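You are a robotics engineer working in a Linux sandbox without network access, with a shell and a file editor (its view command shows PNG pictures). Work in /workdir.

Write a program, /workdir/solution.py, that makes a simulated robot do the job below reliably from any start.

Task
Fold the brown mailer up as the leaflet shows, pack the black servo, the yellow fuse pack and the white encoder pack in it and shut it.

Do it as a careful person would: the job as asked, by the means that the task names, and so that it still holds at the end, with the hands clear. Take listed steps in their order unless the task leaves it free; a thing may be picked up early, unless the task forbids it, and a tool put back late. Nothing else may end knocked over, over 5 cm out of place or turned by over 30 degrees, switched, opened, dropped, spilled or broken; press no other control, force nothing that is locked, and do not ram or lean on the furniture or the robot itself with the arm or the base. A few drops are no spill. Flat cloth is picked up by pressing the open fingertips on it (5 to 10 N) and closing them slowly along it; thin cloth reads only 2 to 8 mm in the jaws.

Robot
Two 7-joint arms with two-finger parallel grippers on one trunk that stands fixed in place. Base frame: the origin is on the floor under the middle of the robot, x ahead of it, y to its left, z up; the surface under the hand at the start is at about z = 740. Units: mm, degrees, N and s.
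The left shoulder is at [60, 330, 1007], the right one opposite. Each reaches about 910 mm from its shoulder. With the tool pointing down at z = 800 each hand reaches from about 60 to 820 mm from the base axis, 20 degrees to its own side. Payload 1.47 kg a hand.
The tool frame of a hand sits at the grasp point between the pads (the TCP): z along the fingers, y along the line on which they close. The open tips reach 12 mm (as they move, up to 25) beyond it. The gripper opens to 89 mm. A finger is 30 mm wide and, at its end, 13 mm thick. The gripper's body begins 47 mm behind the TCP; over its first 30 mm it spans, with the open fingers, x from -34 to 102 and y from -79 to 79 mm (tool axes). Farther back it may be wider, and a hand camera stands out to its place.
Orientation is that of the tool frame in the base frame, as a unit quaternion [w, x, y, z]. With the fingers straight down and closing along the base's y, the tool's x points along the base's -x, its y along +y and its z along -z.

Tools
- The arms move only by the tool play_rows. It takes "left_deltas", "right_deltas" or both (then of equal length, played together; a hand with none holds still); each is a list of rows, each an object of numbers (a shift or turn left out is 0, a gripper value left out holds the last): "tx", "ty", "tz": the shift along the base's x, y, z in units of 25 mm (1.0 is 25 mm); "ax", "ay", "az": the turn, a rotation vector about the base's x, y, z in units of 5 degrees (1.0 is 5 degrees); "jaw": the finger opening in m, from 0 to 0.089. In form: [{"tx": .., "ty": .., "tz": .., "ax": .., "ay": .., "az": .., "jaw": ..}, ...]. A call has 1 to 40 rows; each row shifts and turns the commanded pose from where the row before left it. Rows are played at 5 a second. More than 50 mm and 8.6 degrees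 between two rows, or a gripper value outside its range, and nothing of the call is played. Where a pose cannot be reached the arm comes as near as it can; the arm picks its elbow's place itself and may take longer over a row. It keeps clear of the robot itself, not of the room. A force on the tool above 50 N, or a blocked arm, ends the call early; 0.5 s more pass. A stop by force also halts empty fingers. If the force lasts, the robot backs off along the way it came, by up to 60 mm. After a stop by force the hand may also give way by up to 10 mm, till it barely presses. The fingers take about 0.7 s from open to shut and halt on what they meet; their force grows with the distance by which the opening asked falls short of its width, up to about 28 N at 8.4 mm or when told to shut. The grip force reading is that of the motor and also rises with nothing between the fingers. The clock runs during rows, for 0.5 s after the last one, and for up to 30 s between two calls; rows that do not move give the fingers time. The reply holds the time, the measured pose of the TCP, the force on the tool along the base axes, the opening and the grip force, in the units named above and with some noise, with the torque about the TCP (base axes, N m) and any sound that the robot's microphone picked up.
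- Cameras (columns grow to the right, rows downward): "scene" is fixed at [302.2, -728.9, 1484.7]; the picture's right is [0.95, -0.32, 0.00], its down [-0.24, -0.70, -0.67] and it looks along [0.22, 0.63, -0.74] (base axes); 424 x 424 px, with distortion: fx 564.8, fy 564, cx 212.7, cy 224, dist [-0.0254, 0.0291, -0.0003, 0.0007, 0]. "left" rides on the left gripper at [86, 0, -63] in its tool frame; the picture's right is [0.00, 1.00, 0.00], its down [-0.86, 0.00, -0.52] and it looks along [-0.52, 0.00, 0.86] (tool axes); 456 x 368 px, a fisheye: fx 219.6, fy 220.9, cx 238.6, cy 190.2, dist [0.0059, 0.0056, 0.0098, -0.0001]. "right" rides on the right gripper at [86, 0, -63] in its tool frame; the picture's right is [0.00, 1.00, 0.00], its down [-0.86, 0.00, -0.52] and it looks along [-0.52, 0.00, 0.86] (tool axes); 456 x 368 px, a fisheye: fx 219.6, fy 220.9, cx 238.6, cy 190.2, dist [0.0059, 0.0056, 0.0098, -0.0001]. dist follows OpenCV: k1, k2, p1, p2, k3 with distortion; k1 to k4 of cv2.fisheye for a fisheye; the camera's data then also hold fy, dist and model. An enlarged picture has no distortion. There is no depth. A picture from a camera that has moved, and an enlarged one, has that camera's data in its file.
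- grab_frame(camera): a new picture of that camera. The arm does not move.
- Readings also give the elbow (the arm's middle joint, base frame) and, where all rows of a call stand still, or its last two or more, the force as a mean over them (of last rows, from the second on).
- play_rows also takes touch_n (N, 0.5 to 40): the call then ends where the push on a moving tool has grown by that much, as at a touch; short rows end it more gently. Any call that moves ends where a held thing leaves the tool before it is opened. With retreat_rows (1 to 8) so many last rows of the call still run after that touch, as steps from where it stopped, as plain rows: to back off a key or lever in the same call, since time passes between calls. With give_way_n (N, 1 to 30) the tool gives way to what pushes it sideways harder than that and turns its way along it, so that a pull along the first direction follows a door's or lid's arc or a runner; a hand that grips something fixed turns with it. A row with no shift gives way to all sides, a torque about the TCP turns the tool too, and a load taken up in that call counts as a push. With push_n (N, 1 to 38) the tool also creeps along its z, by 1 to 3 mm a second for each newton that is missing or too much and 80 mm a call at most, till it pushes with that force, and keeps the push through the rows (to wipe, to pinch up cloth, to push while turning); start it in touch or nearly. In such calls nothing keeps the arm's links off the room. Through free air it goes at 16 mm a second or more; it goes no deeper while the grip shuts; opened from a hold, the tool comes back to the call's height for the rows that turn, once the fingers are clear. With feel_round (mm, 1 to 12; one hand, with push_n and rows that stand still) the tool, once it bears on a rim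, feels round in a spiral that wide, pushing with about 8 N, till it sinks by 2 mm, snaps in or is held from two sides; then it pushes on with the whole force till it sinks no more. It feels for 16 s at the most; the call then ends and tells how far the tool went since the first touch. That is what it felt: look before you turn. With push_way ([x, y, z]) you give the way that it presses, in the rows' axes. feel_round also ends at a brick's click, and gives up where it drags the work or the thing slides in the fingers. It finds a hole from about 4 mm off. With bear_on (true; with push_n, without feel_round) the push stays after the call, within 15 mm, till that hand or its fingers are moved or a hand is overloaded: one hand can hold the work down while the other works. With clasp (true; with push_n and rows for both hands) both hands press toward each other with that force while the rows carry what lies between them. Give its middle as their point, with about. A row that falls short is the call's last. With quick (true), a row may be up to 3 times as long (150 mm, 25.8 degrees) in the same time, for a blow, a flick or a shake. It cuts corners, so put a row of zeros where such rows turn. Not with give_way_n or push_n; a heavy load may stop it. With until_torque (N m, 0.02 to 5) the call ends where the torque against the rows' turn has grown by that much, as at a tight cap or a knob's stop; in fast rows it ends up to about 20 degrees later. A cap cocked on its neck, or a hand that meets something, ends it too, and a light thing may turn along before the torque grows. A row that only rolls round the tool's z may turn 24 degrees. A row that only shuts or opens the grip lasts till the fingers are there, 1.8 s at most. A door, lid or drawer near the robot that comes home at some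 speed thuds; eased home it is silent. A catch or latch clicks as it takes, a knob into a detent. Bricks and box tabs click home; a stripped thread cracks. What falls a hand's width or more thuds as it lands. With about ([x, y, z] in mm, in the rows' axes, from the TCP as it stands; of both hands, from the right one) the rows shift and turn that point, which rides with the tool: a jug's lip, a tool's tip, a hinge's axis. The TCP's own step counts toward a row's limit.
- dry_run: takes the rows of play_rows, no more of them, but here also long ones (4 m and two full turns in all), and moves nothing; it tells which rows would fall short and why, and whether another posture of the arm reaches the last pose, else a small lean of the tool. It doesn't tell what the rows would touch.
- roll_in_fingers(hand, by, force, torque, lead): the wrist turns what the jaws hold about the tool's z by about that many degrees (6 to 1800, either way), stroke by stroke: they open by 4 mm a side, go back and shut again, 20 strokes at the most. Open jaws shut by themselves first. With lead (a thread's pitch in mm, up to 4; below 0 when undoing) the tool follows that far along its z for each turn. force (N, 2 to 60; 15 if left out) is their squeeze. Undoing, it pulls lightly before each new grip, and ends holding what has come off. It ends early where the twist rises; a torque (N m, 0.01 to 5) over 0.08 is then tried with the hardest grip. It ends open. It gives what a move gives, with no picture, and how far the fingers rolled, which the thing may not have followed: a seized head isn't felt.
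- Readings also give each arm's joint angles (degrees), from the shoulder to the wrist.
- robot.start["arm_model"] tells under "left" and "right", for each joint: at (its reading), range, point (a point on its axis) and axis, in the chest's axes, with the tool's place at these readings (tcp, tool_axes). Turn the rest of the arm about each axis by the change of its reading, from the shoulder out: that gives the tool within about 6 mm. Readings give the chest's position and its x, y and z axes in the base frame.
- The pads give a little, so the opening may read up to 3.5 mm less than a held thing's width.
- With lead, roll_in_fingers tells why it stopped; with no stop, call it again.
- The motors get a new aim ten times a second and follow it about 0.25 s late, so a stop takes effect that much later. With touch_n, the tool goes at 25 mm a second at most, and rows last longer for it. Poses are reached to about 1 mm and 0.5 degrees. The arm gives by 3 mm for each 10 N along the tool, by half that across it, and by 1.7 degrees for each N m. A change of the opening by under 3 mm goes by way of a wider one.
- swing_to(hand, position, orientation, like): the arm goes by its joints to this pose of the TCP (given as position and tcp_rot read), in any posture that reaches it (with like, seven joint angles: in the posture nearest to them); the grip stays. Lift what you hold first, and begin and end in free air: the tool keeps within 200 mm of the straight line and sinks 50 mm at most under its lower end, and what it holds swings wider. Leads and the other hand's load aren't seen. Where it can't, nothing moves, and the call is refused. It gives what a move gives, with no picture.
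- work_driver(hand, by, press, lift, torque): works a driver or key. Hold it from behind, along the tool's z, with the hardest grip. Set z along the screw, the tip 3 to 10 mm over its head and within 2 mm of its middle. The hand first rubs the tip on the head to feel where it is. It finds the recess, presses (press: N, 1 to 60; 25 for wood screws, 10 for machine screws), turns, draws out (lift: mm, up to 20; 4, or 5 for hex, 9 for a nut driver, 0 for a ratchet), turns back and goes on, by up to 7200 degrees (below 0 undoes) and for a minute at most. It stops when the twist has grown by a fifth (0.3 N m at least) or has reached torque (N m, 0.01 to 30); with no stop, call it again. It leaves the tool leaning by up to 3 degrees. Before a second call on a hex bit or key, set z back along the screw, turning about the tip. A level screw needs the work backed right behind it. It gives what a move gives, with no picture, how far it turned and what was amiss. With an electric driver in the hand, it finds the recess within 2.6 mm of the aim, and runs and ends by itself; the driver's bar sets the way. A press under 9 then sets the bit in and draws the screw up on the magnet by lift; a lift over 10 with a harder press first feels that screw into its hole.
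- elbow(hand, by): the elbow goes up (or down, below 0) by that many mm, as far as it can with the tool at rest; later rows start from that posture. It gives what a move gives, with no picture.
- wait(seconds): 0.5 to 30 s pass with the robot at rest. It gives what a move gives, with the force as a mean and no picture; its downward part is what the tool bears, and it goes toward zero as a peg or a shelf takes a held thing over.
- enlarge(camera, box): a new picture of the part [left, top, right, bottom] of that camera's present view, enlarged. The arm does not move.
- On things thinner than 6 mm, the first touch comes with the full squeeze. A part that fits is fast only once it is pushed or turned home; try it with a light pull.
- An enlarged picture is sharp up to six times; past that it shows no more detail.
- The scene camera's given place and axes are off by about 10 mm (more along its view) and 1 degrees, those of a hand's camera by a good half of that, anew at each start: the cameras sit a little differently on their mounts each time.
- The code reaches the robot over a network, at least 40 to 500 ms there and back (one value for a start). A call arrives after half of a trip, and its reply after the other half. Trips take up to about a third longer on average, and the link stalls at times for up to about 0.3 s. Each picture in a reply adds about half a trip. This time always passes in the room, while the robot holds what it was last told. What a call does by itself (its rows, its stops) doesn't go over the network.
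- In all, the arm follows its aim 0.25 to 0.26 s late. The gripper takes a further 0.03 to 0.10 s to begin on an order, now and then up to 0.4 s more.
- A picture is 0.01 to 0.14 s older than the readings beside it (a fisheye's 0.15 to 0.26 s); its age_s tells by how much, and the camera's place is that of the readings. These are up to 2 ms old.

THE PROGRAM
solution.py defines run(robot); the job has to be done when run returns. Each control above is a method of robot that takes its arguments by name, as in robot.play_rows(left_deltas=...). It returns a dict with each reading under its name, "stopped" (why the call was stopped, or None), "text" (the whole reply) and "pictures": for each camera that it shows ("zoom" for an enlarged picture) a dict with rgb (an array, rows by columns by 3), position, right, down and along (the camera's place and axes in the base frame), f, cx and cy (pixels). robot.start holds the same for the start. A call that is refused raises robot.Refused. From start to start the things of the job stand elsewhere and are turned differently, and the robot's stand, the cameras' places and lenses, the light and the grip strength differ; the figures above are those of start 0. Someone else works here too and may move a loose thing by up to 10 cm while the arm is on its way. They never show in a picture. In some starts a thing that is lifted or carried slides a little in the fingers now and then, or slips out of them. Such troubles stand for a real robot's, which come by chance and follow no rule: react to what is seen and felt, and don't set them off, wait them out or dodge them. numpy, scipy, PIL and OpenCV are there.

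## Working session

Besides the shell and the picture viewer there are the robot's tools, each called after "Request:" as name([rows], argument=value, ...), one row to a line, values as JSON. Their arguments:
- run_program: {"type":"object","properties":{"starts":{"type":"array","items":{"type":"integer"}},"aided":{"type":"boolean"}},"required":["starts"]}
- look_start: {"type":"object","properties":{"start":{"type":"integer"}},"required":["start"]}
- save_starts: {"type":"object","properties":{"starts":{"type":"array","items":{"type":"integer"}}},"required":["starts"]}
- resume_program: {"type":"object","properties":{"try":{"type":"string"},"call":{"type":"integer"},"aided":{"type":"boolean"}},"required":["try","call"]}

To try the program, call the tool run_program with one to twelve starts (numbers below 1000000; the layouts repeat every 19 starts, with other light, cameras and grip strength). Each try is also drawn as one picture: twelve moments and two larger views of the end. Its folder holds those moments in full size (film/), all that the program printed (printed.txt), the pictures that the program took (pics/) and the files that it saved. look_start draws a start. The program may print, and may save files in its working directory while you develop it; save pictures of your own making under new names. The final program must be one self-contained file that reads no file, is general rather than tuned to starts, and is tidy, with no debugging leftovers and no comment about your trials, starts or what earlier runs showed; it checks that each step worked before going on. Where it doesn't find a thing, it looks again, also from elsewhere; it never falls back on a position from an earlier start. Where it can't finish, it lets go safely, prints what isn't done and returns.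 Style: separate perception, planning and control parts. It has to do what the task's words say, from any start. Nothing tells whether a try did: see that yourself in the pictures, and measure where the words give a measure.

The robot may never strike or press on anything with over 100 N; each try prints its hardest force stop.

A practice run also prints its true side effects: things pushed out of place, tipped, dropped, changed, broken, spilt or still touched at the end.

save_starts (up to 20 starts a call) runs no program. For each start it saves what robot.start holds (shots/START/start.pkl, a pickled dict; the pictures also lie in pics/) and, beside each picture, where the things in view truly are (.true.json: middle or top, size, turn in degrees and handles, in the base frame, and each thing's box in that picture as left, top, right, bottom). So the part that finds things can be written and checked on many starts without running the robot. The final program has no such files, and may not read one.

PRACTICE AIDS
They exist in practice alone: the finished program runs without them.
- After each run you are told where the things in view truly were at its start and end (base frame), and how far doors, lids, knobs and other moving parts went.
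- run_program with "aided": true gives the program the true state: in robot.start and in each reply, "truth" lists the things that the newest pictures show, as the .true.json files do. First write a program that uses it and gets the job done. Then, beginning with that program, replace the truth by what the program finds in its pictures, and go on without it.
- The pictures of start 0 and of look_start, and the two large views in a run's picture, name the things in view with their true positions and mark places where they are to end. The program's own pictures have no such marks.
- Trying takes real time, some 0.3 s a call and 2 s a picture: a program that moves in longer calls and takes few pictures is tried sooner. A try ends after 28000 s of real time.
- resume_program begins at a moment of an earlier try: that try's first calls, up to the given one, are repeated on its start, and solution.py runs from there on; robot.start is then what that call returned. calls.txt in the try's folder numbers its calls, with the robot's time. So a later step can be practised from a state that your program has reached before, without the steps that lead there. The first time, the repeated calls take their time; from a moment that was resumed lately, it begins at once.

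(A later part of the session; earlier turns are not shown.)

```bash
cd /workdir; cat src/20_perception.py
```

```text
# =============================================================================================
# Perception
# =============================================================================================

def soft(values, middle, width):
    """-1 well under the middle, +1 well over it."""
    return np.clip((values - middle) / width, -1, 1)


def sample(image, pixels):
    pixels = pixels.astype(np.float32)
    return cv2.remap(image.astype(np.float32), pixels[..., 0], pixels[..., 1], cv2.INTER_LINEAR)


def fill(mask, pixels):
    return cv2.fillPoly(mask, [np.int32(pixels * 16)], 1, shift=4)


def climb(score, start, steps):
    """Pattern search for the highest score near a start."""
    best = np.array(start, float)
    top = score(best)
    for moves in (np.vstack([np.diag(steps), -np.diag(steps)]) / k for k in (1, 2, 4, 8)):
        for _ in range(12):
            value, k = max((score(best + move), k) for k, move in enumerate(moves))
            if value <= top:
                break
            best, top = best + moves[k], value
    return top, tuple(best)


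class Table(namedtuple("Table", "edge slope far left right")):
    """The table's top: the line of its front edge, and how far it is free."""

    def edge_at(self, y):
        return self.edge + self.slope * y

    @property
    def edge_yaw(self):
        return -np.degrees(np.arctan(self.slope))

    def holds(self, spots, margin=0):
        x, y = spots[..., 0], spots[..., 1]
        return ((x > self.edge_at(y) + margin) & (x < self.far - margin)
                & (y > self.right + margin) & (y < self.left - margin))


class View:
    """A hand camera's picture, and the place from which it was taken."""

    COARSE = 4
    FIELD = np.radians(60)

    def __init__(self, hand, picture, poses):
        self.hand, self.poses = hand, poses
        self.given_place = np.array(picture["position"], float)
        self.given_axes = np.column_stack([picture[key] for key in ("right", "down", "along")])
        self.focal = np.array([picture["f"], picture["fy"]])
        self.middle = np.array([picture["cx"], picture["cy"]])
        self.lens = [*picture["dist"][::-1], 1]
        red, self.light, blue = cv2.split(
            cv2.GaussianBlur(picture["rgb"].astype(np.float32), (0, 0), 0.7) + 2)
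        self.tints = np.log(red / self.light), np.log(self.light / blue)

    def mount(self, correction):
        self.place = self.given_place + self.given_axes @ correction[:3]
        self.axes = self.given_axes @ turn(correction[3:])

    def project(self, points):
        local = (points - self.place) @ self.axes
        across = np.maximum(np.hypot(local[..., 0], local[..., 1]), 1e-6)
        angle = np.minimum(np.arctan2(across, local[..., 2]), 1.9)
        stretch = angle * np.polyval(self.lens, angle ** 2) / across
        return local[..., :2] * stretch[..., None] * self.focal + self.middle

    def rays(self, pixels):
        flat = (pixels - self.middle) / self.focal
        across = np.maximum(np.linalg.norm(flat, axis=-1, keepdims=True), 1e-6)
        angles = np.linspace(0, 1.6, 80)
        angle = np.interp(across, angles * np.polyval(self.lens, angles ** 2), angles)
        return np.concatenate([flat / across * np.sin(angle), np.cos(angle)], -1) @ self.axes.T

    def on_level(self, pixels, height=0):
        """Where the pixels' rays meet the level at a height over the table."""
        rays = self.rays(pixels)
        return self.place + rays * (TABLE_Z + height - self.place[2]) / np.minimum(rays[..., 2:], -1e-6)

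    def hits_hand(self, rays, pose):
        low, high = hand_blocks(pose.jaw)
        start, ways = (self.place - pose.p) @ pose.R, (rays @ pose.R)[..., None, :] + 1e-9
        first, last = (low - 2 - start) / ways, (high + 2 - start) / ways
        enters, leaves = np.minimum(first, last).max(-1), np.maximum(first, last).min(-1)
        return ((enters < leaves) & (enters > 15)).any(-1)

    def prepare(self, correction, white, table):
        """Works out which pixels tell something, and how much each speaks for card."""
        def enlarged(mask):
            return cv2.resize(np.float32(mask), self.light.shape[::-1]) > 0.9

        self.mount(correction)
        rows, columns = np.array(self.light.shape) // self.COARSE
        pixels = (np.dstack(np.meshgrid(range(columns), range(rows))) + 0.5) * self.COARSE - 0.5
        rays = self.rays(pixels)
        hidden = np.any([self.hits_hand(rays, pose) for pose in self.poses.values()], axis=0)
        self.usable = enlarged((rays @ self.axes[:, 2] > np.cos(self.FIELD)) & ~hidden)
        self.central = enlarged(rays @ self.axes[:, 2] > cos(48))
        self.on_table = enlarged(table.holds(self.on_level(pixels)) if table else np.zeros_like(hidden))
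        self.red, self.yellow = self.tints[0] - white[0], self.tints[1] - white[1]
        card = soft(self.red - 0.1 * np.clip(self.yellow, 0, 0.6), 0.075, 0.05)
        card = np.where(self.on_table, card, np.minimum(0.4 * soft(-self.red, -0.35, 0.05), card))
        self.card = card * self.usable * ((self.yellow < 1) | (card < 0))
        self.coarse_card = cv2.resize(self.card, (columns, rows), interpolation=cv2.INTER_AREA)

    def coarse(self, pixels):
        return (pixels + 0.5) / self.COARSE - 0.5


# ---- Fitting the mailer's model to pictures

class Outlines:
    """Points of all panels, so that they can be placed and drawn in one go."""

    def __init__(self, points):
        self.points = np.vstack(points)
        self.panel = np.repeat(range(len(points)), list(map(len, points)))
        self.breaks = np.cumsum(list(map(len, points)))[:-1]

    def placed(self, box):
        R, t = map(np.array, zip(*box.placed().values()))
        return np.einsum("nij,nj->ni", R[self.panel], self.points) + t[self.panel]

    def drawn(self, pixels, shape):
        mask = np.zeros(shape, np.uint8)
        for polygon in np.split(pixels, self.breaks):
            fill(mask, polygon)
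        return mask


RIMS = Outlines([rim_points(panel.outline, 25) for panel in PANELS.values()])
EDGES = [Outlines([outline_points(panel.outline, 7)[0] + shift(outline_points(panel.outline, 7)[1])
                   for panel in PANELS.values()])
         for shift in (lambda n: -Z * CARD / 2, lambda n: Z * CARD / 2,
                       lambda n: np.cross(n, Z) - Z * CARD / 2)]


def cover(views, points):
    """How much of what looks like card the mailer covers, with its rims at these points."""
    return sum(float(view.coarse_card[RIMS.drawn(view.coarse(view.project(points)),
                                                 view.coarse_card.shape) > 0].sum()) for view in views)


class Silhouette:
    """Points of the mailer's outline in one view, each matched with a nearby edge of card."""

    def __init__(self, view, box, reach):
        self.view = view
        points = [edges.placed(box) for edges in EDGES]
        outer, inner, beside = map(view.project, points)
        normal = unit((beside - outer)[:, ::-1] * [1, -1] + 1e-9)
        index, normal = np.tile(np.arange(len(outer)), 2), np.vstack([normal, -normal])
        face = ((inner - outer)[index] * normal).sum(1) > 0
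        pixel = np.where(face[:, None], inner[index], outer[index])
        scale = np.hypot(1, view.focal[0] / np.linalg.norm(points[0] - view.place, axis=1))[index]

        def at(image, steps):
            return sample(image, pixel[:, None] + (normal * scale[:, None])[:, None]
                          * np.reshape(steps, (1, -1, 1)))

        covered = RIMS.drawn(view.project(RIMS.placed(box)), view.light.shape)
        keep = (at(covered, [1.5, 3]).max(1) < 0.5) & (at(view.usable, [-2, 3]).min(1) > 0.5)
        if not keep.any():
            keep[0] = True
        self.index, self.face = index[keep], face[keep]
        pixel, normal, scale = pixel[keep], normal[keep], scale[keep]
        steps = np.arange(-reach - 2, reach + 2.1, 0.5)
        red = at(np.clip(view.red, -0.1, 0.3), steps)
        means = sum(red[:, k:len(steps) - 3 + k] for k in range(4)) / 4
        drop = (means[:, :-5] - means[:, 5:]) * (at(view.usable, steps[8:]) > 0.5)
        merit = np.maximum(drop, 0) * np.exp(-(steps[4:-4] / reach) ** 2 / 2)
        peak = merit * (np.abs(steps[4:-4] - steps[4:-4][merit.argmax(1), None]) < 1.1)
        peak = np.maximum(peak - 0.7 * merit.max(1, keepdims=True), 0) + 1e-12
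        self.offset = peak @ steps[4:-4] / peak.sum(1)
        self.on_table = at(view.on_table, [3])[:, 0] > 0.5
        over_floor = ~self.on_table & (at(view.red, steps).max(1) > 0.35)
        self.weight = np.clip((drop.max(1) - 0.03) / 0.06, 0, 1) * ~over_floor
        self.target, self.gauge = pixel + normal * (self.offset * scale)[:, None], normal / scale[:, None]

    def misses(self, outer, inner):
        points = np.where(self.face[:, None], inner[self.index], outer[self.index])
        return ((self.view.project(points) - self.target) * self.gauge).sum(1)

    def tally(self):
        """How many points should show against the table, and how many of them do."""
        return self.on_table.sum(), (self.on_table & (self.weight > 0.4) & (np.abs(self.offset) < 1.8)).sum()


def refine(views, box, leeway, mounts=None):
    """Fits the values named in leeway, and the cameras' mounts if given, to the edges of card."""
    sigma = np.array([*leeway.values()] + ([6] * 3 + [0.7] * 3) * 2 * bool(mounts))
    change = np.zeros(len(sigma))

    def changed(by):
        if mounts:
            mounts.update(zip(HANDS, by[len(leeway):].reshape(2, 6)))
            for view in views:
                view.mount(mounts[view.hand])
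        return box.but({key: box[key] + float(value) for key, value in zip(leeway, by)})

    def misses(by):
        state = changed(by)
        faces = [edges.placed(state) for edges in EDGES[:2]]
        return np.concatenate([outline.misses(*faces) for outline in outlines])

    for reach in (10, 10, 7, 5, 4, 3):
        outlines = [Silhouette(view, changed(change), reach) for view in views]
        weight = np.concatenate([outline.weight for outline in outlines]) / 3
        miss, step = misses(change), np.zeros(len(sigma))
        slopes = np.column_stack([(misses(change + d) - miss) / 0.1 for d in np.eye(len(sigma)) * 0.1])
        for _ in range(5):
            weighted = slopes.T * weight / (1 + ((miss + slopes @ step) * 4 / reach) ** 2)
            step = -np.linalg.solve(weighted @ slopes + np.diag(sigma ** -2.0),
                                    weighted @ miss + change / sigma ** 2)
        change += step
    return changed(change)


def agreement(views, box):
    """The share of the mailer's outline that the pictures bear out."""
    due, found = np.sum([Silhouette(view, box, 4).tally() for view in views], axis=0)
    return found / (due + 5)


def search(views, box, reach, degrees):
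    """The few places around the given one at which the mailer covers most card."""
    rims = (RIMS.placed(box) - box.origin) @ box.axes

    def score(place):
        return cover(views, rims @ turn(Z, place[2]).T + [*place[:2], TABLE_Z])

    shifts = np.arange(-reach, reach + 1, 20)
    places = [(box["x"] + x, box["y"] + y, box["yaw"] + yaw) for x in shifts for y in shifts
              for yaw in range(-degrees, degrees + 1, 10)]
    found = sorted(climb(score, place, [10, 10, 5]) for place in sorted(places, key=score)[-8:])
    boxes = []
    for _, place in reversed(found):
        other = box.but(dict(zip(("x", "y", "yaw"), place)))
        if not any(other.near(known, 8, 4) for known in boxes):
            boxes.append(other)
    return boxes[:3]


def variants(box, part):
    """The states that a crease, or a whole side, may be in."""
    if part == "rocked":
        return [{part: 1 - box[part]}]
    if part in HANDS:
        return [side_angles(part, shape) for shape in SIDE_SHAPES]
    angles = {"front wall": (0, 111), "back wall": (0, 101)}.get(part, (-15, 121))
    return [{part: angle} for angle in range(*angles, 5)]


def scan(views, box, parts):
    """Tries each of the parts through its states; a change has to be borne out clearly."""
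    for part in parts:
        changes = [{}] + variants(box, part)
        scores = [cover(views, RIMS.placed(box.but(change)))
                  - 0.25 * max((abs(angle - box[key]) for key, angle in change.items()), default=0)
                  for change in changes]
        if max(scores) > scores[0] + 6:
            box = box.but(changes[int(np.argmax(scores))])
    return box


# ---- The things to pack

Match = namedtuple("Match", "merit fit thing view")


class Evidence:
    """How much each pixel of a view speaks for one of the things."""

    def __init__(self, view, name, box):
        self.view, self.name = view, name
        self.scale = view.focal[0] / (view.place[2] - TABLE_Z)
        rims, raised = RIMS.placed(box), np.zeros(view.light.shape, np.uint8)
        for panel in np.split(rims, RIMS.breaks):
            if panel[:, 2].max() > TABLE_Z + 12:
                fill(raised, view.project(panel))
        self.open = view.usable & (cv2.dilate(raised, np.ones((5, 5))) == 0)
        self.ground = self.open & view.on_table
        self.shades = np.log(view.light), view.yellow
        light = view.light / self.shaped(view.light * self.ground + 1, cv2.MORPH_CLOSE, 75)
        label = np.maximum(soft(light, 0.6, 0.15), 0.7 * soft(view.red, 0.7, 0.2) - 0.3)
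        self.label = np.minimum(label, soft(view.red - view.yellow, -0.6, 0.2)) * self.open
        self.body = self.colour(light) * self.open

    def shaped(self, image, how, millimetres):
        size = int(millimetres * self.scale / 2) * 2 + 1
        return cv2.morphologyEx(image.astype(np.float32), how, np.ones((size, size), np.uint8))

    def colour(self, light):
        red, yellow = self.view.red, self.view.yellow
        if self.name == "black servo":
            return np.maximum(soft(-light, -0.45, 0.12), soft(red, 0.7, 0.2))
        lit = self.shaped(self.view.light, cv2.MORPH_CLOSE, 8)
        grey = self.ground & (red < 0.1) & (light > 0.55)
        bright = soft(lit / self.shaped(np.where(grey, lit, 999), cv2.MORPH_OPEN, 80), 1.17, 0.12)
        if self.name == "yellow fuse pack":
            body = np.minimum(soft(yellow - red, 0.35, 0.2), soft(red, 0, 0.04))
            body = np.where(red < 0.1, np.maximum(body, np.minimum(bright, 0)), body)
        else:
            body = np.minimum(bright, soft(-yellow, -0.2, 0.1))
        body = np.minimum(np.maximum(body, soft(-yellow, 0.2, 0.12)), soft(light, 0.15, 0.1))
        return self.shaped(body, cv2.MORPH_CLOSE, 9)

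    def score(self, place, size):
        """How well a block of this size at this place matches the colours; about 1 at best."""
        def pixels(*sides):
            return self.view.project(block_corners(place, *sides))

        def hull(length, width, *heights):
            corners = [pixels(length, width, height) for height in heights]
            return cv2.convexHull(np.float32(np.vstack(corners)))[:, 0]

        def inside(polygon):
            return fill(np.zeros(body.shape, np.uint8), polygon - low) > 0

        length, width, height = size
        top, whole = pixels(*size), hull(length, width, 0, height)
        wide = hull(length + 12, width + 12, 0, height)
        low = np.clip(wide.min(0), 0, np.array(self.body.shape[::-1]) - 2).astype(int)
        high = np.clip(wide.max(0), low + 2, 2000).astype(int)
        body, label, shown = (image[low[1]:high[1] + 1, low[0]:high[0] + 1]
                              for image in (self.body, self.label, self.open))
        in_top, in_hull, in_wide = map(inside, (top, whole, wide))
        if self.name == "black servo" and size == BODIES[self.name]:
            body = np.where(inside(pixels(length, 8, height)), 0.6 + label,
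                            np.where(in_top, np.maximum(body, -0.3), body))
        elif self.name == "black servo":
            band = hull(length, width, 11, 25) if length > height else hull(14, width, 0, height)
            body = np.where(inside(band) & ~in_top, np.maximum(body, label), body)
        sides = 0.2 if self.name == "white encoder pack" else 1
        total = (body[in_top].sum() + sides * np.maximum(body[in_hull & ~in_top], -0.5).sum()
                 - np.maximum(body[in_wide & ~in_hull], 0).sum())
        area = sides * cv2.contourArea(whole) + (1 - sides) * cv2.contourArea(np.float32(top)) + 30
        return total / area * min(1, (in_wide & shown).sum() / cv2.contourArea(wide)) ** 2

    def outline(self, place, size):
        """How sharply the sides of the block's top stand out; 1 at best."""
        def along(margin):
            corners = block_corners(place, size[0] + margin, size[1] + margin, size[2])
            return self.view.project(np.linspace(corners, np.roll(corners, 1, axis=0), 12)[1:-1])

        inside, outside = along(-3), along(3)
        steps = sum(np.abs(sample(shade, inside) - sample(shade, outside)) for shade in self.shades)
        return float(np.tanh(steps / 0.4).mean())

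    def printed(self, place, size):
        """How surely the block's top bears print or a label."""
        inner = self.view.project(block_corners(place, size[0] - 8, size[1] - 8, size[2]))
        ends = np.linspace(inner[:2], inner[:1:-1], 15)
        shade = sample(self.shades[0], np.linspace(ends[:, 0], ends[:, 1], 15))
        return float(np.clip((shade - cv2.blur(shade, (5, 5))).std() / 0.04, 0, 1))

    def spots(self):
        """The few pixels around which the thing's colours stand out most."""
        def blurred(image, millimetres):
            return cv2.GaussianBlur(np.float32(image), (0, 0), millimetres * self.scale)

        body = np.where(self.ground, self.body, np.minimum(self.body, 0))
        peaks = (blurred(body, 5) - blurred(np.maximum(body, 0), 22) * 0.7) * self.view.central
        pixels = np.argwhere(body > 0)[:, ::-1]
        for _ in range(4):
            _, height, _, peak = cv2.minMaxLoc(peaks)
            if height < 0.05:
                return
            cv2.circle(peaks, peak, int(35 * self.scale), 0, -1)
            for _ in range(3):
                distances = np.linalg.norm(pixels - peak, axis=1)
                peak = pixels[distances < distances.min() + 32 * self.scale].mean(0)
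            yield peak

    def match(self, size, starts, favour=0.0):
        """Fits a block of this size from the best of the starts; lying flat is the likelier pose."""
        def fit(place):
            return self.score(place, size) + self.outline(place, size) * 0.7

        best, place = max(climb(fit, start, [3, 3, 6]) for start in sorted(starts, key=fit)[-3:])
        outline = self.outline(place, size)
        trust = max(self.printed(place, size), ramp(outline, [0.35, 0.62], [0, 0.9]))
        merit = (min(self.score(place, size), 0.8) + outline / 2) * trust
        favour -= 0.1 * (size != BODIES[self.name])
        return Match(merit + favour, best + favour, Thing(self.name, *place, size), self.view)

    def matches(self, expected):
        """Fits the thing at each of the spots and where it is expected; once handled, it may be on edge."""
        a, b, c = BODIES[self.name]
        sizes, shifts = [(a, b, c)], np.arange(-12, 13, 6)
        if expected:
            sizes += [(a, c, b), (b, c, a)]
            yield self.match(expected.size, [(expected.x, expected.y, expected.yaw)], favour=0.1)
        for spot, size in itertools.product(self.spots(), sizes):
            x, y, _ = self.view.on_level(spot, 0.7 * size[2])
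            yield self.match(size, itertools.product(x + shifts, y + shifts, range(0, 180, 15)))


def area_in_box(view, box, name):
    """How many square mm of the thing's colour show through the box's opening."""
    u, v = np.meshgrid(np.arange(-50, 51, 2.0), np.arange(-76, 77, 2.0))
    pixels = view.project(np.dstack([u, v, np.full_like(u, 21)]) @ box.axes.T + box.origin)
    eye = box.from_base(view.place)
    to_rim = 44 / (eye[2] - 21)
    shown = ((np.abs(u + (eye[0] - u) * to_rim) < 51) & (np.abs(v + (eye[1] - v) * to_rim) < 76)
             & (sample(view.usable, pixels) > 0.9))
    red, yellow, light = (sample(image, pixels) for image in (view.red, view.yellow, view.light))
    light /= np.percentile(view.light[view.usable], 60)

    def shaped(image, how, size):
        return cv2.morphologyEx(np.float32(image * shown), how, np.ones((size, size)), borderValue=0)

    if name == "black servo":
        beside_sharp_edge = shaped(shaped(light, cv2.MORPH_DILATE, 3) > 1.5 * light, cv2.MORPH_DILATE, 13)
        found = beside_sharp_edge * (light < 0.25) * (shaped(light, cv2.MORPH_DILATE, 15) > 2.5 * light)
    elif name == "yellow fuse pack":
        found = (yellow - red > 0.6) & (light > 0.35)
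    else:
        white = (red < 0.13) & (yellow < 0.25) & (light > 0.4)
        found = shaped(shaped(white, cv2.MORPH_CLOSE, 3), cv2.MORPH_OPEN, 9)
    return 4 * (found * shown).sum()


class Eyes:
    """Takes pictures with the hand cameras and finds the table, the mailer and the things."""

    GROUND = np.dstack(np.meshgrid(np.arange(180, 1050, 3.0), np.arange(-750, 751, 3.0), indexing="ij")
                       + (np.full((290, 501), TABLE_Z),))

    def __init__(self, robot, arms):
        self.robot, self.arms = robot, arms
        self.mounts = {hand: np.zeros(6) for hand in HANDS}
        self.whites = {hand: np.zeros(2) for hand in HANDS}
        self.table = None

    def views(self, hands):
        poses = {hand: self.arms.pose(hand) for hand in HANDS}
        return self.prepared([View(hand, self.robot.grab_frame(camera=hand)["pictures"][hand], poses)
                              for hand in hands])

    def prepared(self, views):
        for view in views:
            view.prepare(self.mounts[view.hand], self.whites[view.hand], self.table)
        return views

    def from_above(self, views, image):
        """A map of the table's level: the mean of what the views see there, or NaN."""
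        pixels = [view.project(self.GROUND) for view in views]
        seen = [sample(view.usable, p) > 0.9 for view, p in zip(views, pixels)]
        total = sum(sample(image(view), p) * s for view, p, s in zip(views, pixels, seen))
        return np.where(sum(seen) > 0, total / np.maximum(sum(seen), 1), np.nan)

    def find_blank(self, views):
        """Takes the table's grey as white, then finds the flat blank as the largest piece of card."""
        ahead = (np.abs(self.GROUND[..., 0] - 570) < 120) & (np.abs(self.GROUND[..., 1]) < 450)
        for view in views:
            self.whites[view.hand] = [np.nanpercentile(self.from_above([view], lambda v: v.tints[k])[ahead], 30)
                                      for k in range(2)]
        self.table = None
        card = self.from_above(self.prepared(views), lambda view: view.card) > 0.2
        count, _, stats, middles = cv2.connectedComponentsWithStats(cv2.erode(np.uint8(card), np.ones((9, 9))))
        if count < 2:
            raise Setback("the blank isn't to be seen")
        column, row = middles[1 + stats[1:, cv2.CC_STAT_AREA].argmax()].astype(int)
        x, y, _ = self.GROUND[row, column]
        box = search(views, Mailer(x=x - 45, y=y, yaw=0), 80, 70)[0]
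        return refine(views, box, {"x": 20, "y": 20, "yaw": 10})

    def calibrate(self, views, box):
        """Finds how the cameras sit, from the blank as seen with the hands turned two ways."""
        for _ in range(2):
            box = refine(views, box, {"x": 20, "y": 20, "yaw": 10}, self.mounts)
        self.table = self.find_table(self.prepared(views), box)
        if min(agreement([view], box) for view in self.prepared(views)) < 0.6:
            raise Setback("the pictures of the blank don't agree")
        return box

    def find_table(self, views, box):
        def grey(view):
            return np.minimum(soft(-np.abs(view.red), -0.11, 0.04), soft(-view.yellow, -0.4, 0.1))

        def bound(profile, start, way, least):
            profile = median_filter(profile, 51, mode="nearest")[start::way]
            return start + way * np.append(np.flatnonzero(profile < least), len(profile) - 1)[0]

        xs, ys = self.GROUND[:, 0, 0], self.GROUND[0, :, 1]
        blank = RIMS.drawn((RIMS.placed(box)[:, 1::-1] - [ys[0], xs[0]]) / 3, self.GROUND.shape[:2])
        free = cv2.dilate(blank, np.ones((7, 7))) == 0
        over = np.where(free, self.from_above([view for view in views if view.place[2] < 1030], grey), np.nan)
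        rise = np.nan_to_num(np.roll(over, -2, axis=0) - np.roll(over, 2, axis=0))
        rise[xs > box["x"]] = 0

        def along_edge(line):
            rows = (line[0] + ys * tan(line[1]) - xs[0]) / 3
            return float(sample(rise, np.dstack([np.arange(len(ys)), rows])).sum())

        lines = itertools.product(np.arange(xs[0], box["x"], 3), range(-6, 7))
        strength, (edge, angle) = climb(along_edge, max(lines, key=along_edge), [2, 0.5])
        if strength < 60:
            raise Setback("the table's edge isn't to be seen")
        top = np.where(free, self.from_above(views, grey), np.nan)
        seen, row = ~np.isnan(top), int((box["x"] - xs[0]) / 3)
        band, strip = (xs > edge + 30) & (xs < edge + 330), np.abs(ys) < 150
        across = (np.nansum(top[band], axis=0) + 10) / (seen[band].sum(0) + 10)
        ahead = (np.nansum(top[:, strip], axis=1) + 25) / (seen[:, strip].sum(1) + 25)
        sides = [ys[bound(across, len(ys) // 2, way, 0.1)] for way in (1, -1)]
        return Table(edge, tan(angle), xs[bound(ahead, row + 80, 1, 0.7)] - 50, *sides)

    def track(self, box, loose):
        """The mailer's state now, given what is expected and which parts may be far from it."""
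        def fitted(start):
            start = scan(views, start, loose * min(len(loose), 2))
            leeway = {"x": 10, "y": 10, "yaw": 5}
            leeway.update({crease: 1.5 for crease in SPRINGY if start[crease]})
            leeway.update({crease: 8 for crease in loose if crease in PANELS})
            found = refine(views, start, leeway)
            return agreement(views, found), found

        views = self.views(HANDS)
        share, found = fitted(box)
        if share < 0.75:
            starts = [box]
            if "rocked" in loose and box["back wall"] > 0:
                starts.append(box.but({"rocked": 1 - box["rocked"]}))
            fits = [fitted(other) for start in starts for other in search(views, start, 120, 30)]
            share, found = max([(share + 0.05, found)] + fits, key=lambda fit: fit[0])
        if share < 0.5:
            raise Setback("the mailer isn't to be made out")
        return found.but({crease: box[crease] for crease in SMALL_FLAPS if crease not in loose})

    def find_thing(self, name, views, box, expected=None):
        """The thing on the table, as the nearest view that shows it well has it, or None."""
        matches = [match for view in views for match in Evidence(view, name, box).matches(expected)
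                   if match.merit > (0.88 if name == "black servo" else 0.58)]
        if not matches:
            return None
        surest = max(matches, key=lambda m: m.merit - np.linalg.norm(m.thing.foot - m.view.place) / 1000)
        rivals = [m for m in matches
                  if m.view is surest.view and np.linalg.norm(m.thing.foot - surest.thing.foot) < 30]
        return max(rivals, key=lambda m: m.fit).thing

    def is_packed(self, name, box):
        return max(area_in_box(view, box, name) for view in self.views(HANDS)) > 700
```

```bash
cd /workdir; cat src/40_control.py; cat src/30_planning.py
```

```text
# =============================================================================================
# Control
# =============================================================================================

class Arms:
    """Plays paths of base-frame poses and keeps track of what has been commanded."""

    ROWS = 40

    def __init__(self, robot):
        self.robot, self.reply = robot, robot.start
        self.aim = {hand: self.pose(hand) for hand in HANDS}
        self.heading = {hand: split_axes(hand, self.aim[hand].R)[1] for hand in HANDS}
        self.clicks = 0

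    def pose(self, hand):
        w, x, y, z = self.reply[f"{hand}_tcp_rot"]
        return Pose(np.array(self.reply[f"{hand}_position"], float),
                    Rotation.from_quat([x, y, z, w]).as_matrix(), self.width(hand))

    def width(self, hand):
        return float(self.reply[f"{hand}_gripper_width"])

    def force(self, hand):
        return np.array(self.reply.get(f"{hand}_mean force", self.reply[f"{hand}_contact_force"]))

    def wait(self, seconds):
        self.note(self.robot.wait(seconds=seconds))

    def note(self, reply):
        self.reply = reply
        self.clicks += sum(line.count("click") for line in reply["text"].splitlines()
                           if line.startswith("heard"))

    def set_aim(self, hand, pose):
        self.aim[hand] = pose
        self.heading[hand] += wrap(split_axes(hand, pose.R)[1] - self.heading[hand])

    @staticmethod
    def spaced(start, poses, step, degrees):
        """The poses, with as many between them as the rows' lengths call for."""
        spaced = []
        for goal in poses:
            shift, spin = goal.p - start.p, rotation_vector(goal.R @ start.R.T)
            count = int(max(np.linalg.norm(shift) / step, np.linalg.norm(spin) / degrees)) + 1
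            spaced += [Pose(start.p + shift * k, turn(spin, k) @ start.R, goal.jaw)
                       for k in np.arange(1, count + 1) / count]
            start = goal
        return spaced

    @staticmethod
    def rows(start, poses):
        rows = []
        for before, after in zip([start] + poses, poses):
            values = [*(after.p - before.p) / 25, *rotation_vector(after.R @ before.R.T) / 5]
            row = {key: round(float(value), 5) for key, value
                   in zip(("tx", "ty", "tz", "ax", "ay", "az"), values) if abs(value) > 1e-5}
            if after.jaw is not None and (after is not before):
                row["jaw"] = float(np.clip(after.jaw, 0, 89)) / 1000
            rows.append(row)
        return rows

    def play(self, paths, carrying=False, leeway=16, **options):
        """Plays one pose a row for each given hand. Tells whether a touch ended it."""
        count = max(map(len, paths.values()))
        paths = {hand: path + path[-1:] * (count - len(path)) for hand, path in paths.items()}
        done = 0
        while done < count:
            part = {hand: path[done:done + self.ROWS] for hand, path in paths.items()}
            rows = {f"{hand}_deltas": self.rows(self.aim[hand], part[hand]) for hand in part}
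            self.note(self.robot.play_rows(**rows, **options))
            stopped = self.reply["stopped"]
            played = int(stopped.split("row ")[1].split()[0]) if stopped else self.ROWS
            for hand in part:
                for pose in part[hand][:played]:
                    self.set_aim(hand, pose)
                if stopped:
                    self.set_aim(hand, self.pose(hand))
            if not stopped:
                done += played
                self.check_reached(paths, leeway)
            elif "as much as was asked" in stopped:
                return True
            elif "held thing left" in stopped and not carrying:
                paths = {hand: self.spaced(self.aim[hand], path[done + played - 1:], 40, 8.4)
                         + path[-1:] for hand, path in paths.items()}
                done, count = 0, max(map(len, paths.values()))
            else:
                raise Setback(stopped)
        return False

    def check_reached(self, hands, leeway):
        short = [hand for hand in hands if np.linalg.norm(self.pose(hand).p - self.aim[hand].p) > leeway]
        if short and "out of reach" in self.reply["text"]:
            for hand in hands:
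                self.set_aim(hand, self.pose(hand))
            raise Setback(f"the {short[0]} hand fell short")

    def follow(self, hand, poses, step=40, degrees=8.3, still=0, **options):
        path = self.spaced(self.aim[hand], poses, step, degrees)
        return self.play({hand: path + path[-1:] * still}, **options)

    def shift(self, hand, *shift, **options):
        return self.follow(hand, [self.aim[hand].moved(*shift).opened(None)], **options)

    def grip(self, hand, jaw, still=1):
        self.follow(hand, [self.aim[hand].opened(jaw)], still=still)

    def route(self, hand, goals):
        """A path through free air on which the wrist turns only within its range."""
        start, heading, path = self.aim[hand], self.heading[hand], []
        for goal in goals:
            lean, new_lean = split_axes(hand, start.R)[0], split_axes(hand, goal.R)[0]
            new = wound(hand, goal)
            count = int(max(np.linalg.norm(goal.p - start.p) / 42,
                            np.hypot(new - heading, np.linalg.norm(new_lean - lean)) / 8)) + 1
            path += [Pose(start.p + (goal.p - start.p) * k,
                          turn(lean + (new_lean - lean) * k)
                          @ hand_axes(hand, heading + (new - heading) * k), goal.jaw)
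                     for k in np.arange(1, count + 1) / count]
            start, heading = goal, new
        return self.spaced(self.aim[hand], path, 48, 8.5)

    def travel(self, goals, **options):
        """Takes each given hand through its goals in free air and lets it come to rest."""
        paths = {hand: self.route(hand, goals[hand]) for hand in goals}
        self.play({hand: path + path[-1:] for hand, path in paths.items()}, leeway=35, **options)
        for hand in goals:
            self.set_aim(hand, self.pose(hand))

    def reaches(self, hand, goals):
        """Whether the arm reaches the goals with some way to spare."""
        path = self.route(hand, [goal.moved(unit(from_shoulder(hand, goal.p)) * 22) for goal in goals])
        path = path[::-(len(path) // self.ROWS + 2)][::-1]
        reply = self.robot.dry_run(**{f"{hand}_deltas": self.rows(self.aim[hand], path)})
        return "fall short" not in reply["text"]

    def is_twisted(self, hand):
        """Whether the arm has drifted far from the posture with the elbow straight up."""
        angles = self.reply[f"{hand}_joint angles"]
        return max(abs(angles[2]), abs(angles[4])) > 55

    def swing(self, hand, pose):
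        """Goes by the joints to a pose that points down, with the elbow straight up."""
        inward, heading = bearing(hand, pose.p), wound(hand, pose)
        x, y, z, w = Rotation.from_matrix(pose.R).as_quat().tolist()
        self.note(self.robot.swing_to(
            hand=hand, position=pose.p.tolist(), orientation=[w, x, y, z],
            like=[inward, -18, 0, 127, 0, 70, float(heading + inward - 180)]))
        self.heading[hand] = heading
        self.set_aim(hand, self.pose(hand))

    def touch_down(self, hand, pose, newtons=3):
        """Lowers the hand until it meets something at about the given pose."""
        self.follow(hand, [pose.moved(0, 0, 7)])
        if not self.follow(hand, [pose.moved(0, 0, -8)], step=3, touch_n=newtons):
            raise Setback(f"the {hand} hand met nothing to press on")

    def bear_down(self, hand, newtons):
        """Keeps a push downward, with no pull to the side."""
        give = np.zeros(2)
        for still in (6, 3, 3, 3):
            rows = [{"tx": float(give[0]) / 75, "ty": float(give[1]) / 75}] * 3 + [{}] * still
            self.note(self.robot.play_rows(**{f"{hand}_deltas": rows}, push_n=newtons,
                                           push_way=[0, 0, -1], bear_on=True))
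            give = self.force(hand)[:2] / 2
            if np.linalg.norm(give) < 0.75:
                break
        self.set_aim(hand, self.pose(hand))
        if self.force(hand)[2] < newtons / 3:
            raise Setback(f"the {hand} hand has slipped off what it pressed on")


# =============================================================================================
# Planning: hand poses, in the mailer's frame unless said otherwise
# =============================================================================================

def sweep(pose_at, *angles):
    """Poses along a fold, through the given angles in turn."""
    return [pose_at(a) for first, last in zip(angles, angles[1:])
            for a in np.linspace(first, last, int(abs(last - first) / 8) + 2)[1:]]


def at_least_high(pose, height):
    """In the base frame: the pose, raised to a height over the table if it is lower."""
    return pose.moved(0, 0, max(0, TABLE_Z + height - pose.p[2]))


def overview_pose(hand, x):
    """In the base frame: high over the hand's half of the table."""
    return Pose(np.array([max(x, 360), 170 * SIDE[hand], 1010.0]), hand_axes(hand), 89)


def rest_pose(hand, heading=30):
    """In the base frame: high ahead of the shoulder, where the arm is free to turn."""
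    return Pose(np.array([440, 310 * SIDE[hand], 980.0]), hand_axes(hand, heading), None)


def survey_pose(hand, box):
    """In the base frame: over the blank, looking to the hand's own side."""
    return Pose(box.origin + [20, 90 * SIDE[hand], 185], hand_axes(hand, 90), 89)


def sighting_pose(hand, spot, height=150):
    """In the base frame: the camera looks at a spot of the table from the shoulder's side."""
    way = from_shoulder(hand, spot)
    point = spot - way * max(0, 1 - 660 / np.linalg.norm(way)) + Z * height
    return Pose(point, hand_axes(hand, max(0, least_heading(hand, point) + 8)), 89)


def search_spots(box, table):
    """Spots on both sides of the mailer, from above which the whole table can be seen."""
    return [np.array([x, box["y"] + y, TABLE_Z]) for x in (max(table.edge + 80, 370), table.edge + 290)
            for y in (250, 420, -250, -480)]


def watch_pose(hand):
    return Pose(np.array([-70, 130 * SIDE[hand], 190.0]), hand_axes(hand, ahead=-10), 0)


def inspection_pose(hand):
    return Pose(np.array([5, 125 * SIDE[hand], 190.0]), hand_axes(hand), 0)


# ---- Pressing the blank onto the table

def drag_pose(hand, box):
    """In the base frame: the fingertips are on the hand's side flap."""
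    return tips_at(box.origin + box.axes @ [0, 130 * SIDE[hand], CARD], hand_axes(hand, 28))


def back_wall_press(hand):
    return touching([98, 15 * SIDE[hand], CARD], hand_axes(hand, 180, 5, 15), -Z)


def base_press(hand):
    return touching([46, 15 * SIDE[hand], CARD], hand_axes(hand, 180, 12), -Z, 50)


def flap_press(hand):
    return touching([0, 200 * SIDE[hand], CARD], hand_axes(hand, 270, 0, 20), -Z, 70)


# ---- Front and back wall

def under_edge(hand, edge, outward, jaw):
    """A finger on whose side the front edge rests; it stays steep while low, beside the stand."""
    R = hand_axes(hand, 0, ramp(edge[2], [0, 40], [-20, -32]), outward)
    return touching(edge + R[:, 2] * ramp(edge[2], [0, 40], [19, 14]), R, X, jaw)


def lift_pose(hand, angle):
    """Lifts the front edge so that the blank bends at the back wall's crease."""
    edge = np.array([56 - 175 * cos(angle), 25 * SIDE[hand], 175 * sin(angle)])
    return under_edge(hand, edge, ramp(angle, [0, 70], [0, 10]), 40)


def front_wall_pose(hand, box, angle):
    box, v = box.but({"front wall": angle}), 25 * SIDE[hand]
    outward = ramp(angle, [0, 110], [5, 20])
    if angle < 58:
        return under_edge(hand, box.spot("front wall", -119, v)[0], outward, 0)
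    point, axes = box.spot("front wall", -107, v)
    R = hand_axes(hand, 0, ramp(angle, [60, 120], [-30, -23]), outward)
    return touching(point, R, axes[:, 2])


def back_wall_pose(hand, box, angle):
    """Hooks under the tuck flap from the side, then pushes it on over the base."""
    box, s, R = box.but({"back wall": angle}), SIDE[hand], hand_axes(hand, 270, 0, 45)
    if angle >= 90:
        point, axes = box.spot("tuck flap", 251, 50 * s)
        return touching(point, R, axes[:, 2])
    point, axes = box.spot("tuck flap", 251, 72 * s)
    way = unit(np.cross(axes[:, 0], R[:, 2]))
    return touching(point + R[:, 2] * 30, R, way * np.sign(way @ axes[:, 2]))


# ---- Pinches that hold the box

def front_pinch(hand, box):
    point, axes = box.spot("front wall", -83, 45 * SIDE[hand], CARD / 2)
    pose = tips_at(point, axes @ frame([1, -SIDE[hand] * tan(22), 0], Y * SIDE[hand]))
    return pose.turned(box.rock, HEEL)


def corner_pinch(hand, box, panel, u, v):
    """Takes a panel that stands up slantwise, over its upper corner."""
    s = SIDE[hand]
    point, axes = box.spot(panel, u, v * s, CARD / 2)
    return tips_at(point, axes @ frame([-1, -s, 0], [1, -s, 0]))


def lid_pinch(hand, box):
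    return corner_pinch(hand, box, "lid", 215, 41)


def tuck_pinch(hand, box):
    return corner_pinch(hand, box, "tuck flap", 259, 38)


def side_pinch(hand, box):
    return tips_at([-18, 84.7 * SIDE[hand], 40], hand_axes(hand, 0, -30))


# ---- Ears and wings

def ear_pose(hand, box, end, angle):
    """The back wall yields while its ear is pushed, so there the hand leans well clear of the lid wing."""
    name, wall = f"{hand} {end} ear", box["back wall"]
    if end == "back":
        keys, wall = [0, 35, 65, 100, 165], ramp(angle, [0, 20, 95, 150], [wall, 76, 78, wall])
        tilts = [86, 88, 53, 32, 35], [-8, -44, -42, -27, -20], [44, 33, 33, 22, 15]
        u = ramp(angle, keys, [89, 77, 79, 80, 80])
    else:
        keys, u = [0, 90, 165], -80
        tilts = [90, 50, 35], [-12, -8, 0], [15, 15, 15]
    point, axes = box.but({name: angle, "back wall": wall}).spot(name, u, 125 * SIDE[hand])
    return touching(point, hand_axes(hand, *(ramp(angle, keys, t) for t in tilts)), axes[:, 2])


def wing_pose(hand, box, angle):
    name, s, swing = f"{hand} lid wing", SIDE[hand], ramp(angle, [0, 90, 165], [-5, 25, 48])
    R = frame([cos(35) * sin(swing), -s * cos(35) * cos(swing), -sin(35)], Z)
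    point, axes = box.but({name: angle}).spot(name, 182, 117 * s)
    return touching(point, R, axes[:, 2])


# ---- Side walls

def flap_pose(hand, box, angle):
    """Raises a side flap as a whole, a finger under its end."""
    s, keys, name = SIDE[hand], [15, 60, 90], f"{hand} inner wall"
    R = hand_axes(hand, *(ramp(angle, keys, t) for t in ([70, 40, 12], [0, -8, -14], [30, 28, 3])))
    box, u = box.but({f"{hand} outer wall": angle}), ramp(angle, keys, [-25, -20, -12])
    if angle >= 60:
        point, axes = box.spot(name, u, 200 * s)
        return touching(point, R, axes[:, 2])
    way = unit(np.cross(X, R[:, 2]))
    return touching(box.spot(name, u, 222.5 * s)[0] + R[:, 2] * 22, R, way * np.sign(way[2]))


def roll_pose(hand, box, angle):
    """The inner finger of the open hand pushes the inner wall over."""
    name = f"{hand} inner wall"
    box = box.but({f"{hand} outer wall": 91, f"{hand} wall top": angle / 2, name: angle / 2})
    point = box.spot(name, 0, 200 * SIDE[hand])[0] + [0, 36.5 * SIDE[hand], 2]
    return tips_at(point, hand_axes(hand, ramp(angle, [0, 60], [12, 0]), -14), 60)


def straddle(hand, inner, outer, ahead):
    """The hand astride a side, its fingertips ending at two points given by v and z."""
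    (v, z), (across, rise) = np.add(inner, outer) / 2, np.subtract(outer, inner)
    R = hand_axes(hand, 0, ahead, np.degrees(np.arctan2(-rise, across)))
    return tips_at([0, v * SIDE[hand], z], R, np.hypot(across, rise))


def caging_poses(hand, sprung):
    """Gets a rolled side between the fingers; one that has sprung outward is raised on the way."""
    tips = [((37.3, 60.2), (100, 60.2))]
    if sprung:
        tips = [((100, 70), (152, 40)), ((72, 73), (118, 50)), ((44, 66), (92, 56))]
    return [straddle(hand, inner, outer, -14) for inner, outer in tips]


def closing_poses(hand):
    """The hand comes down astride the side and closes, so that the inner wall swings home."""
    return [straddle(hand, (inner, z), (90, z), ahead) for inner, z, ahead in (
        (44.4, 42.2, -14), (50.1, 24.8, -10), (57.9, 15.6, -10), (70.8, 16.1, -10), (79.7, 15.6, -10))]


def wall_top_press(hand):
    return touching([-5, 83 * SIDE[hand], 68], hand_axes(hand, 0, -10), -Z)


# ---- The lid

TUCK_IN = 111
ROOF = 36
AJAR, HALF_OPEN = 32, 70


def astride(hand, front, back):
    """The open hand whose fingertips' inner edges end at two points of the plane v = 0."""
    span = back - front
    R = frame(np.cross(span, -Y), -SIDE[hand] * Y)
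    return tips_at((front + back) / 2 + Y * 15 * SIDE[hand], R, np.linalg.norm(span))


def lid_points(box, lid, tuck):
    """Where the fingers bear on the tuck flap and on the lid."""
    box = box.but({"lid": lid, "tuck flap": tuck})
    return box.spot("tuck flap", 267, 0)[0], box.spot("lid", 191, 0)[0]


def tuck_push(hand, box, lid, tuck):
    front = lid_points(box, lid, tuck)[0] + X * ramp(lid + tuck, [88, 96], [6.5, 0])
    return astride(hand, front, front + X * ramp(tuck, [92, TUCK_IN], [62, 48]))


def side_press(hand):
    """The fingertips' edge lies nearly level across a side wall, out of the lid wing's way."""
    return touching([36, 81.5 * SIDE[hand], 74.5], hand_axes(hand, 278, 31, 27), -Y * SIDE[hand])


def bending_poses(hand, box):
    """One finger bends the tuck flap in, till flap and lid stand like a roof between the fingers."""
    lid, tuck, keys = box["lid"] + 1, box["tuck flap"], [0, 16, 60, 90]
    lids, tucks = [lid, lid, lid + (ROOF - lid) / 4, ROOF], [tuck - 16, tuck, 90, TUCK_IN]
    return [tuck_push(hand, box, ramp(k, keys, lids), ramp(k, keys, tucks)) for k in np.linspace(0, 90, 16)]


def buckling_poses(hand, box, leant):
    """Makes that roof of a lid that is half open, by pushing the flap's edge toward the lid's hinge."""
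    def below_edge(state):
        return state.spot("tuck flap", 286, 0)[0] - Z * 8

    bent = leant.but({"lid": ROOF, "tuck flap": 127})
    start, middle = below_edge(box) - X * 8, below_edge(leant.but({"lid": 39, "tuck flap": 100}))
    return [astride(hand, start, start + [87, 0, 11]), astride(hand, middle, middle + [87, 0, 6]),
            astride(hand, below_edge(bent), bent.spot("lid", 164, 0)[0] + X * 2),
            astride(hand, *lid_points(leant, ROOF, TUCK_IN))]


def lowering_poses(hand, box):
    """Lowers that roof till the tuck flap's edge is inside the front wall."""
    lids = np.linspace(ROOF, 159 - box["back wall"], 8)
    return [astride(hand, *lid_points(box, lid, TUCK_IN)) for lid in lids]


def pressing_poses(hand, box):
    """The front finger leaves the tuck flap and the other presses the lid home."""
    front, back = lid_points(box, 159 - box["back wall"], TUCK_IN)
    free = np.array([-68, 0, 80.0])
    poses = [astride(hand, front + (free - front) * k, back) for k in (0.25, 0.5, 0.75, 1)]
    for level in (169, 175, 180):
        back = lid_points(box, level - box["back wall"], TUCK_IN)[1]
        poses.append(astride(hand, np.array([-68, 0, back[2]]), back))
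    return poses


def lid_gap(box):
    return 180 - box["lid"] - box["back wall"]


def shutting_strokes(hand, box):
    """Poses, each lot with its rows' length, that shut a lid which is ajar, upright or half open."""
    if lid_gap(box) < AJAR:
        press = pressing_poses(hand, box)
        return [([press[3].backed(35)], 40), (press[3:4], 15), (press[4:], 3)]
    if lid_gap(box) > HALF_OPEN:
        leant, roof = box, bending_poses(hand, box)
    else:
        leant = box.but({"back wall": 84})
        roof = buckling_poses(hand, box, leant)
    lower, press = lowering_poses(hand, leant), pressing_poses(hand, leant)
    return [(roof[:1], 40), (roof[1:], 8), (lower, 8), (press[:4], 6), (press[4:], 3)]


# ---- Packing

Slot = namedtuple("Slot", "u v lengthwise lean")
SLOTS = {"black servo": Slot(3, -38, False, 8), "yellow fuse pack": Slot(27, 28, True, 15),
         "white encoder pack": Slot(-20, 28, True, 0)}
Grasp = namedtuple("Grasp", "pose lengthwise width lean height")


def grasps(hand, thing, lengthwise, leans):
    """Grasps from above, in the base frame; the wrist leans toward the camera's side."""
    width = thing.size[0 if lengthwise else 1]
    for lean in leans:
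        height = max(5.0, thing.size[2] - 25) + 15 * abs(sin(lean))
        for half_turn in (0, 180):
            yaw = wrap(thing.yaw + 90 * lengthwise, 180) + half_turn
            R = turn(Z, yaw) @ hand_axes(hand, 0, -lean)
            yield Grasp(tips_at(thing.foot + Z * height, R, width), lengthwise, width, lean, height)


def parking_pose(hand, name, spot, grasp):
    """In the base frame: sets a thing down so turned that it is easily taken for packing."""
    heading = 30 if grasp.lengthwise == SLOTS[name].lengthwise else 120
    R = turn(Z, heading * SIDE[hand]) @ hand_axes(hand, 0, -grasp.lean)
    return tips_at([*spot, TABLE_Z + grasp.height], R, grasp.width)


def slot_pose(hand, slot, grasp):
    """Sets a thing down on its inner edge, so that the finger's link clears the side wall."""
    tilt = 11 * np.sign(slot.v)
    point = [slot.u, slot.v, CARD + grasp.height + grasp.width / 2 * abs(sin(tilt))]
    return tips_at(point, turn(X, tilt) @ hand_axes(hand, 0, -grasp.lean), grasp.width)


def clearance(poses, box, things=()):
    """How near a hand at these base-frame poses comes to the mailer's raised parts and to things."""
    points = np.vstack([PANEL_POINTS[name] @ R.T + t for name, (R, t) in box.placed().items()]
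                       + [thing.rim for thing in things])
    points, least = points[points[:, 2] > TABLE_Z + 5], np.inf
    for pose in poses:
        low, high = hand_blocks(89 if pose.jaw is None else pose.jaw)
        local = ((points - pose.p) @ pose.R)[:, None]
        outside = np.maximum(0, np.maximum(low - local, local - high))
        least = np.linalg.norm(outside, axis=2).min(initial=least)
    return least


# ---- Where the mailer is worked on

OVERHANG = 24
HANDY_X = 470
FLAT = np.vstack(list(PANEL_POINTS.values()))
ELBOW_ROOM = np.array([(u, v, 0) for s in (1, -1) for u, v in
                       [(u, 250 * s) for u in (-50, -25, 0, 25)] + [(60, 200 * s)]
                       + [(u, v * s) for u in (20, 100) for v in (120, 170)]], float)
HOOK_ROOM = np.array([(250, -v, 0) for v in range(80, 240, 30)], float)


def on_table(box, points):
    return (points @ box.axes.T + box.origin)[:, :2]


def swept_points(start, at_edge, at_back, at_work):
    """Points of the table over which the blank or a low hand will pass."""
    swept = [on_table(at_back, HOOK_ROOM), on_table(at_work, ELBOW_ROOM)]
    for first, last, points in ((start, at_edge, FLAT), (at_edge, at_back, FLAT),
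                                (at_back, at_work, FLAT[FLAT[:, 0] < 60])):
        swept += [on_table(first.toward(last, share), points) for share in np.linspace(0, 1, 8)]
    return np.vstack(swept)


def in_the_way(x, y, swept, margin=48):
    return np.hypot(*(swept - [x, y]).T).min() < margin


Places = namedtuple("Places", "at_edge at_back at_work swept")


def choose_places(start, table, things):
    """Where the front wall is raised, where the back wall, and where the box is finished."""
    plans = []
    for y_edge, y in itertools.product(range(-100, 41, 20), range(-40, 41, 20)):
        edge, far = table.edge_at(y_edge), table.far
        if y_edge > ramp(edge, [230, 380], [-70, 45]) or y_edge < ramp(edge, [280, 380], [-100, -40]):
            continue
        at_edge = Mailer(x=edge + 119 - OVERHANG, y=y_edge, yaw=table.edge_yaw)
        at_work = Mailer(x=max(min(HANDY_X, far - 230), edge + 80), y=y, yaw=0)
        at_back = at_work.but({"x": max(min(at_work["x"], far - 305), at_edge["x"])})
        swept = swept_points(start, at_edge, at_back, at_work)
        blocking = sum(in_the_way(thing.x, thing.y, swept) for thing in things)
        plans.append((blocking * 100 + abs(y + 10) + abs(y - y_edge) / 2, len(plans),
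                      Places(at_edge, at_back, at_work, swept)))
    return min(plans)[2]


def parking_spots(hand, thing, others, places, table):
    """Free places on the hand's side of the table, the handiest first."""
    handy = places.at_work.origin[:2] + [90, 300 * SIDE[hand]]
    spots = [handy + shift for shift in itertools.product(range(-200, 121, 20), range(-120, 161, 20))]
    spots = [spot for spot in spots if not in_the_way(*spot, places.swept, 65) and table.holds(spot, 50)
             and all(np.hypot(*(spot - other.foot[:2])) > 105 for other in others)]
    return sorted(spots, key=lambda spot: np.hypot(*(spot - handy))
                  + 0.3 * np.hypot(*(spot - thing.foot[:2])))
```

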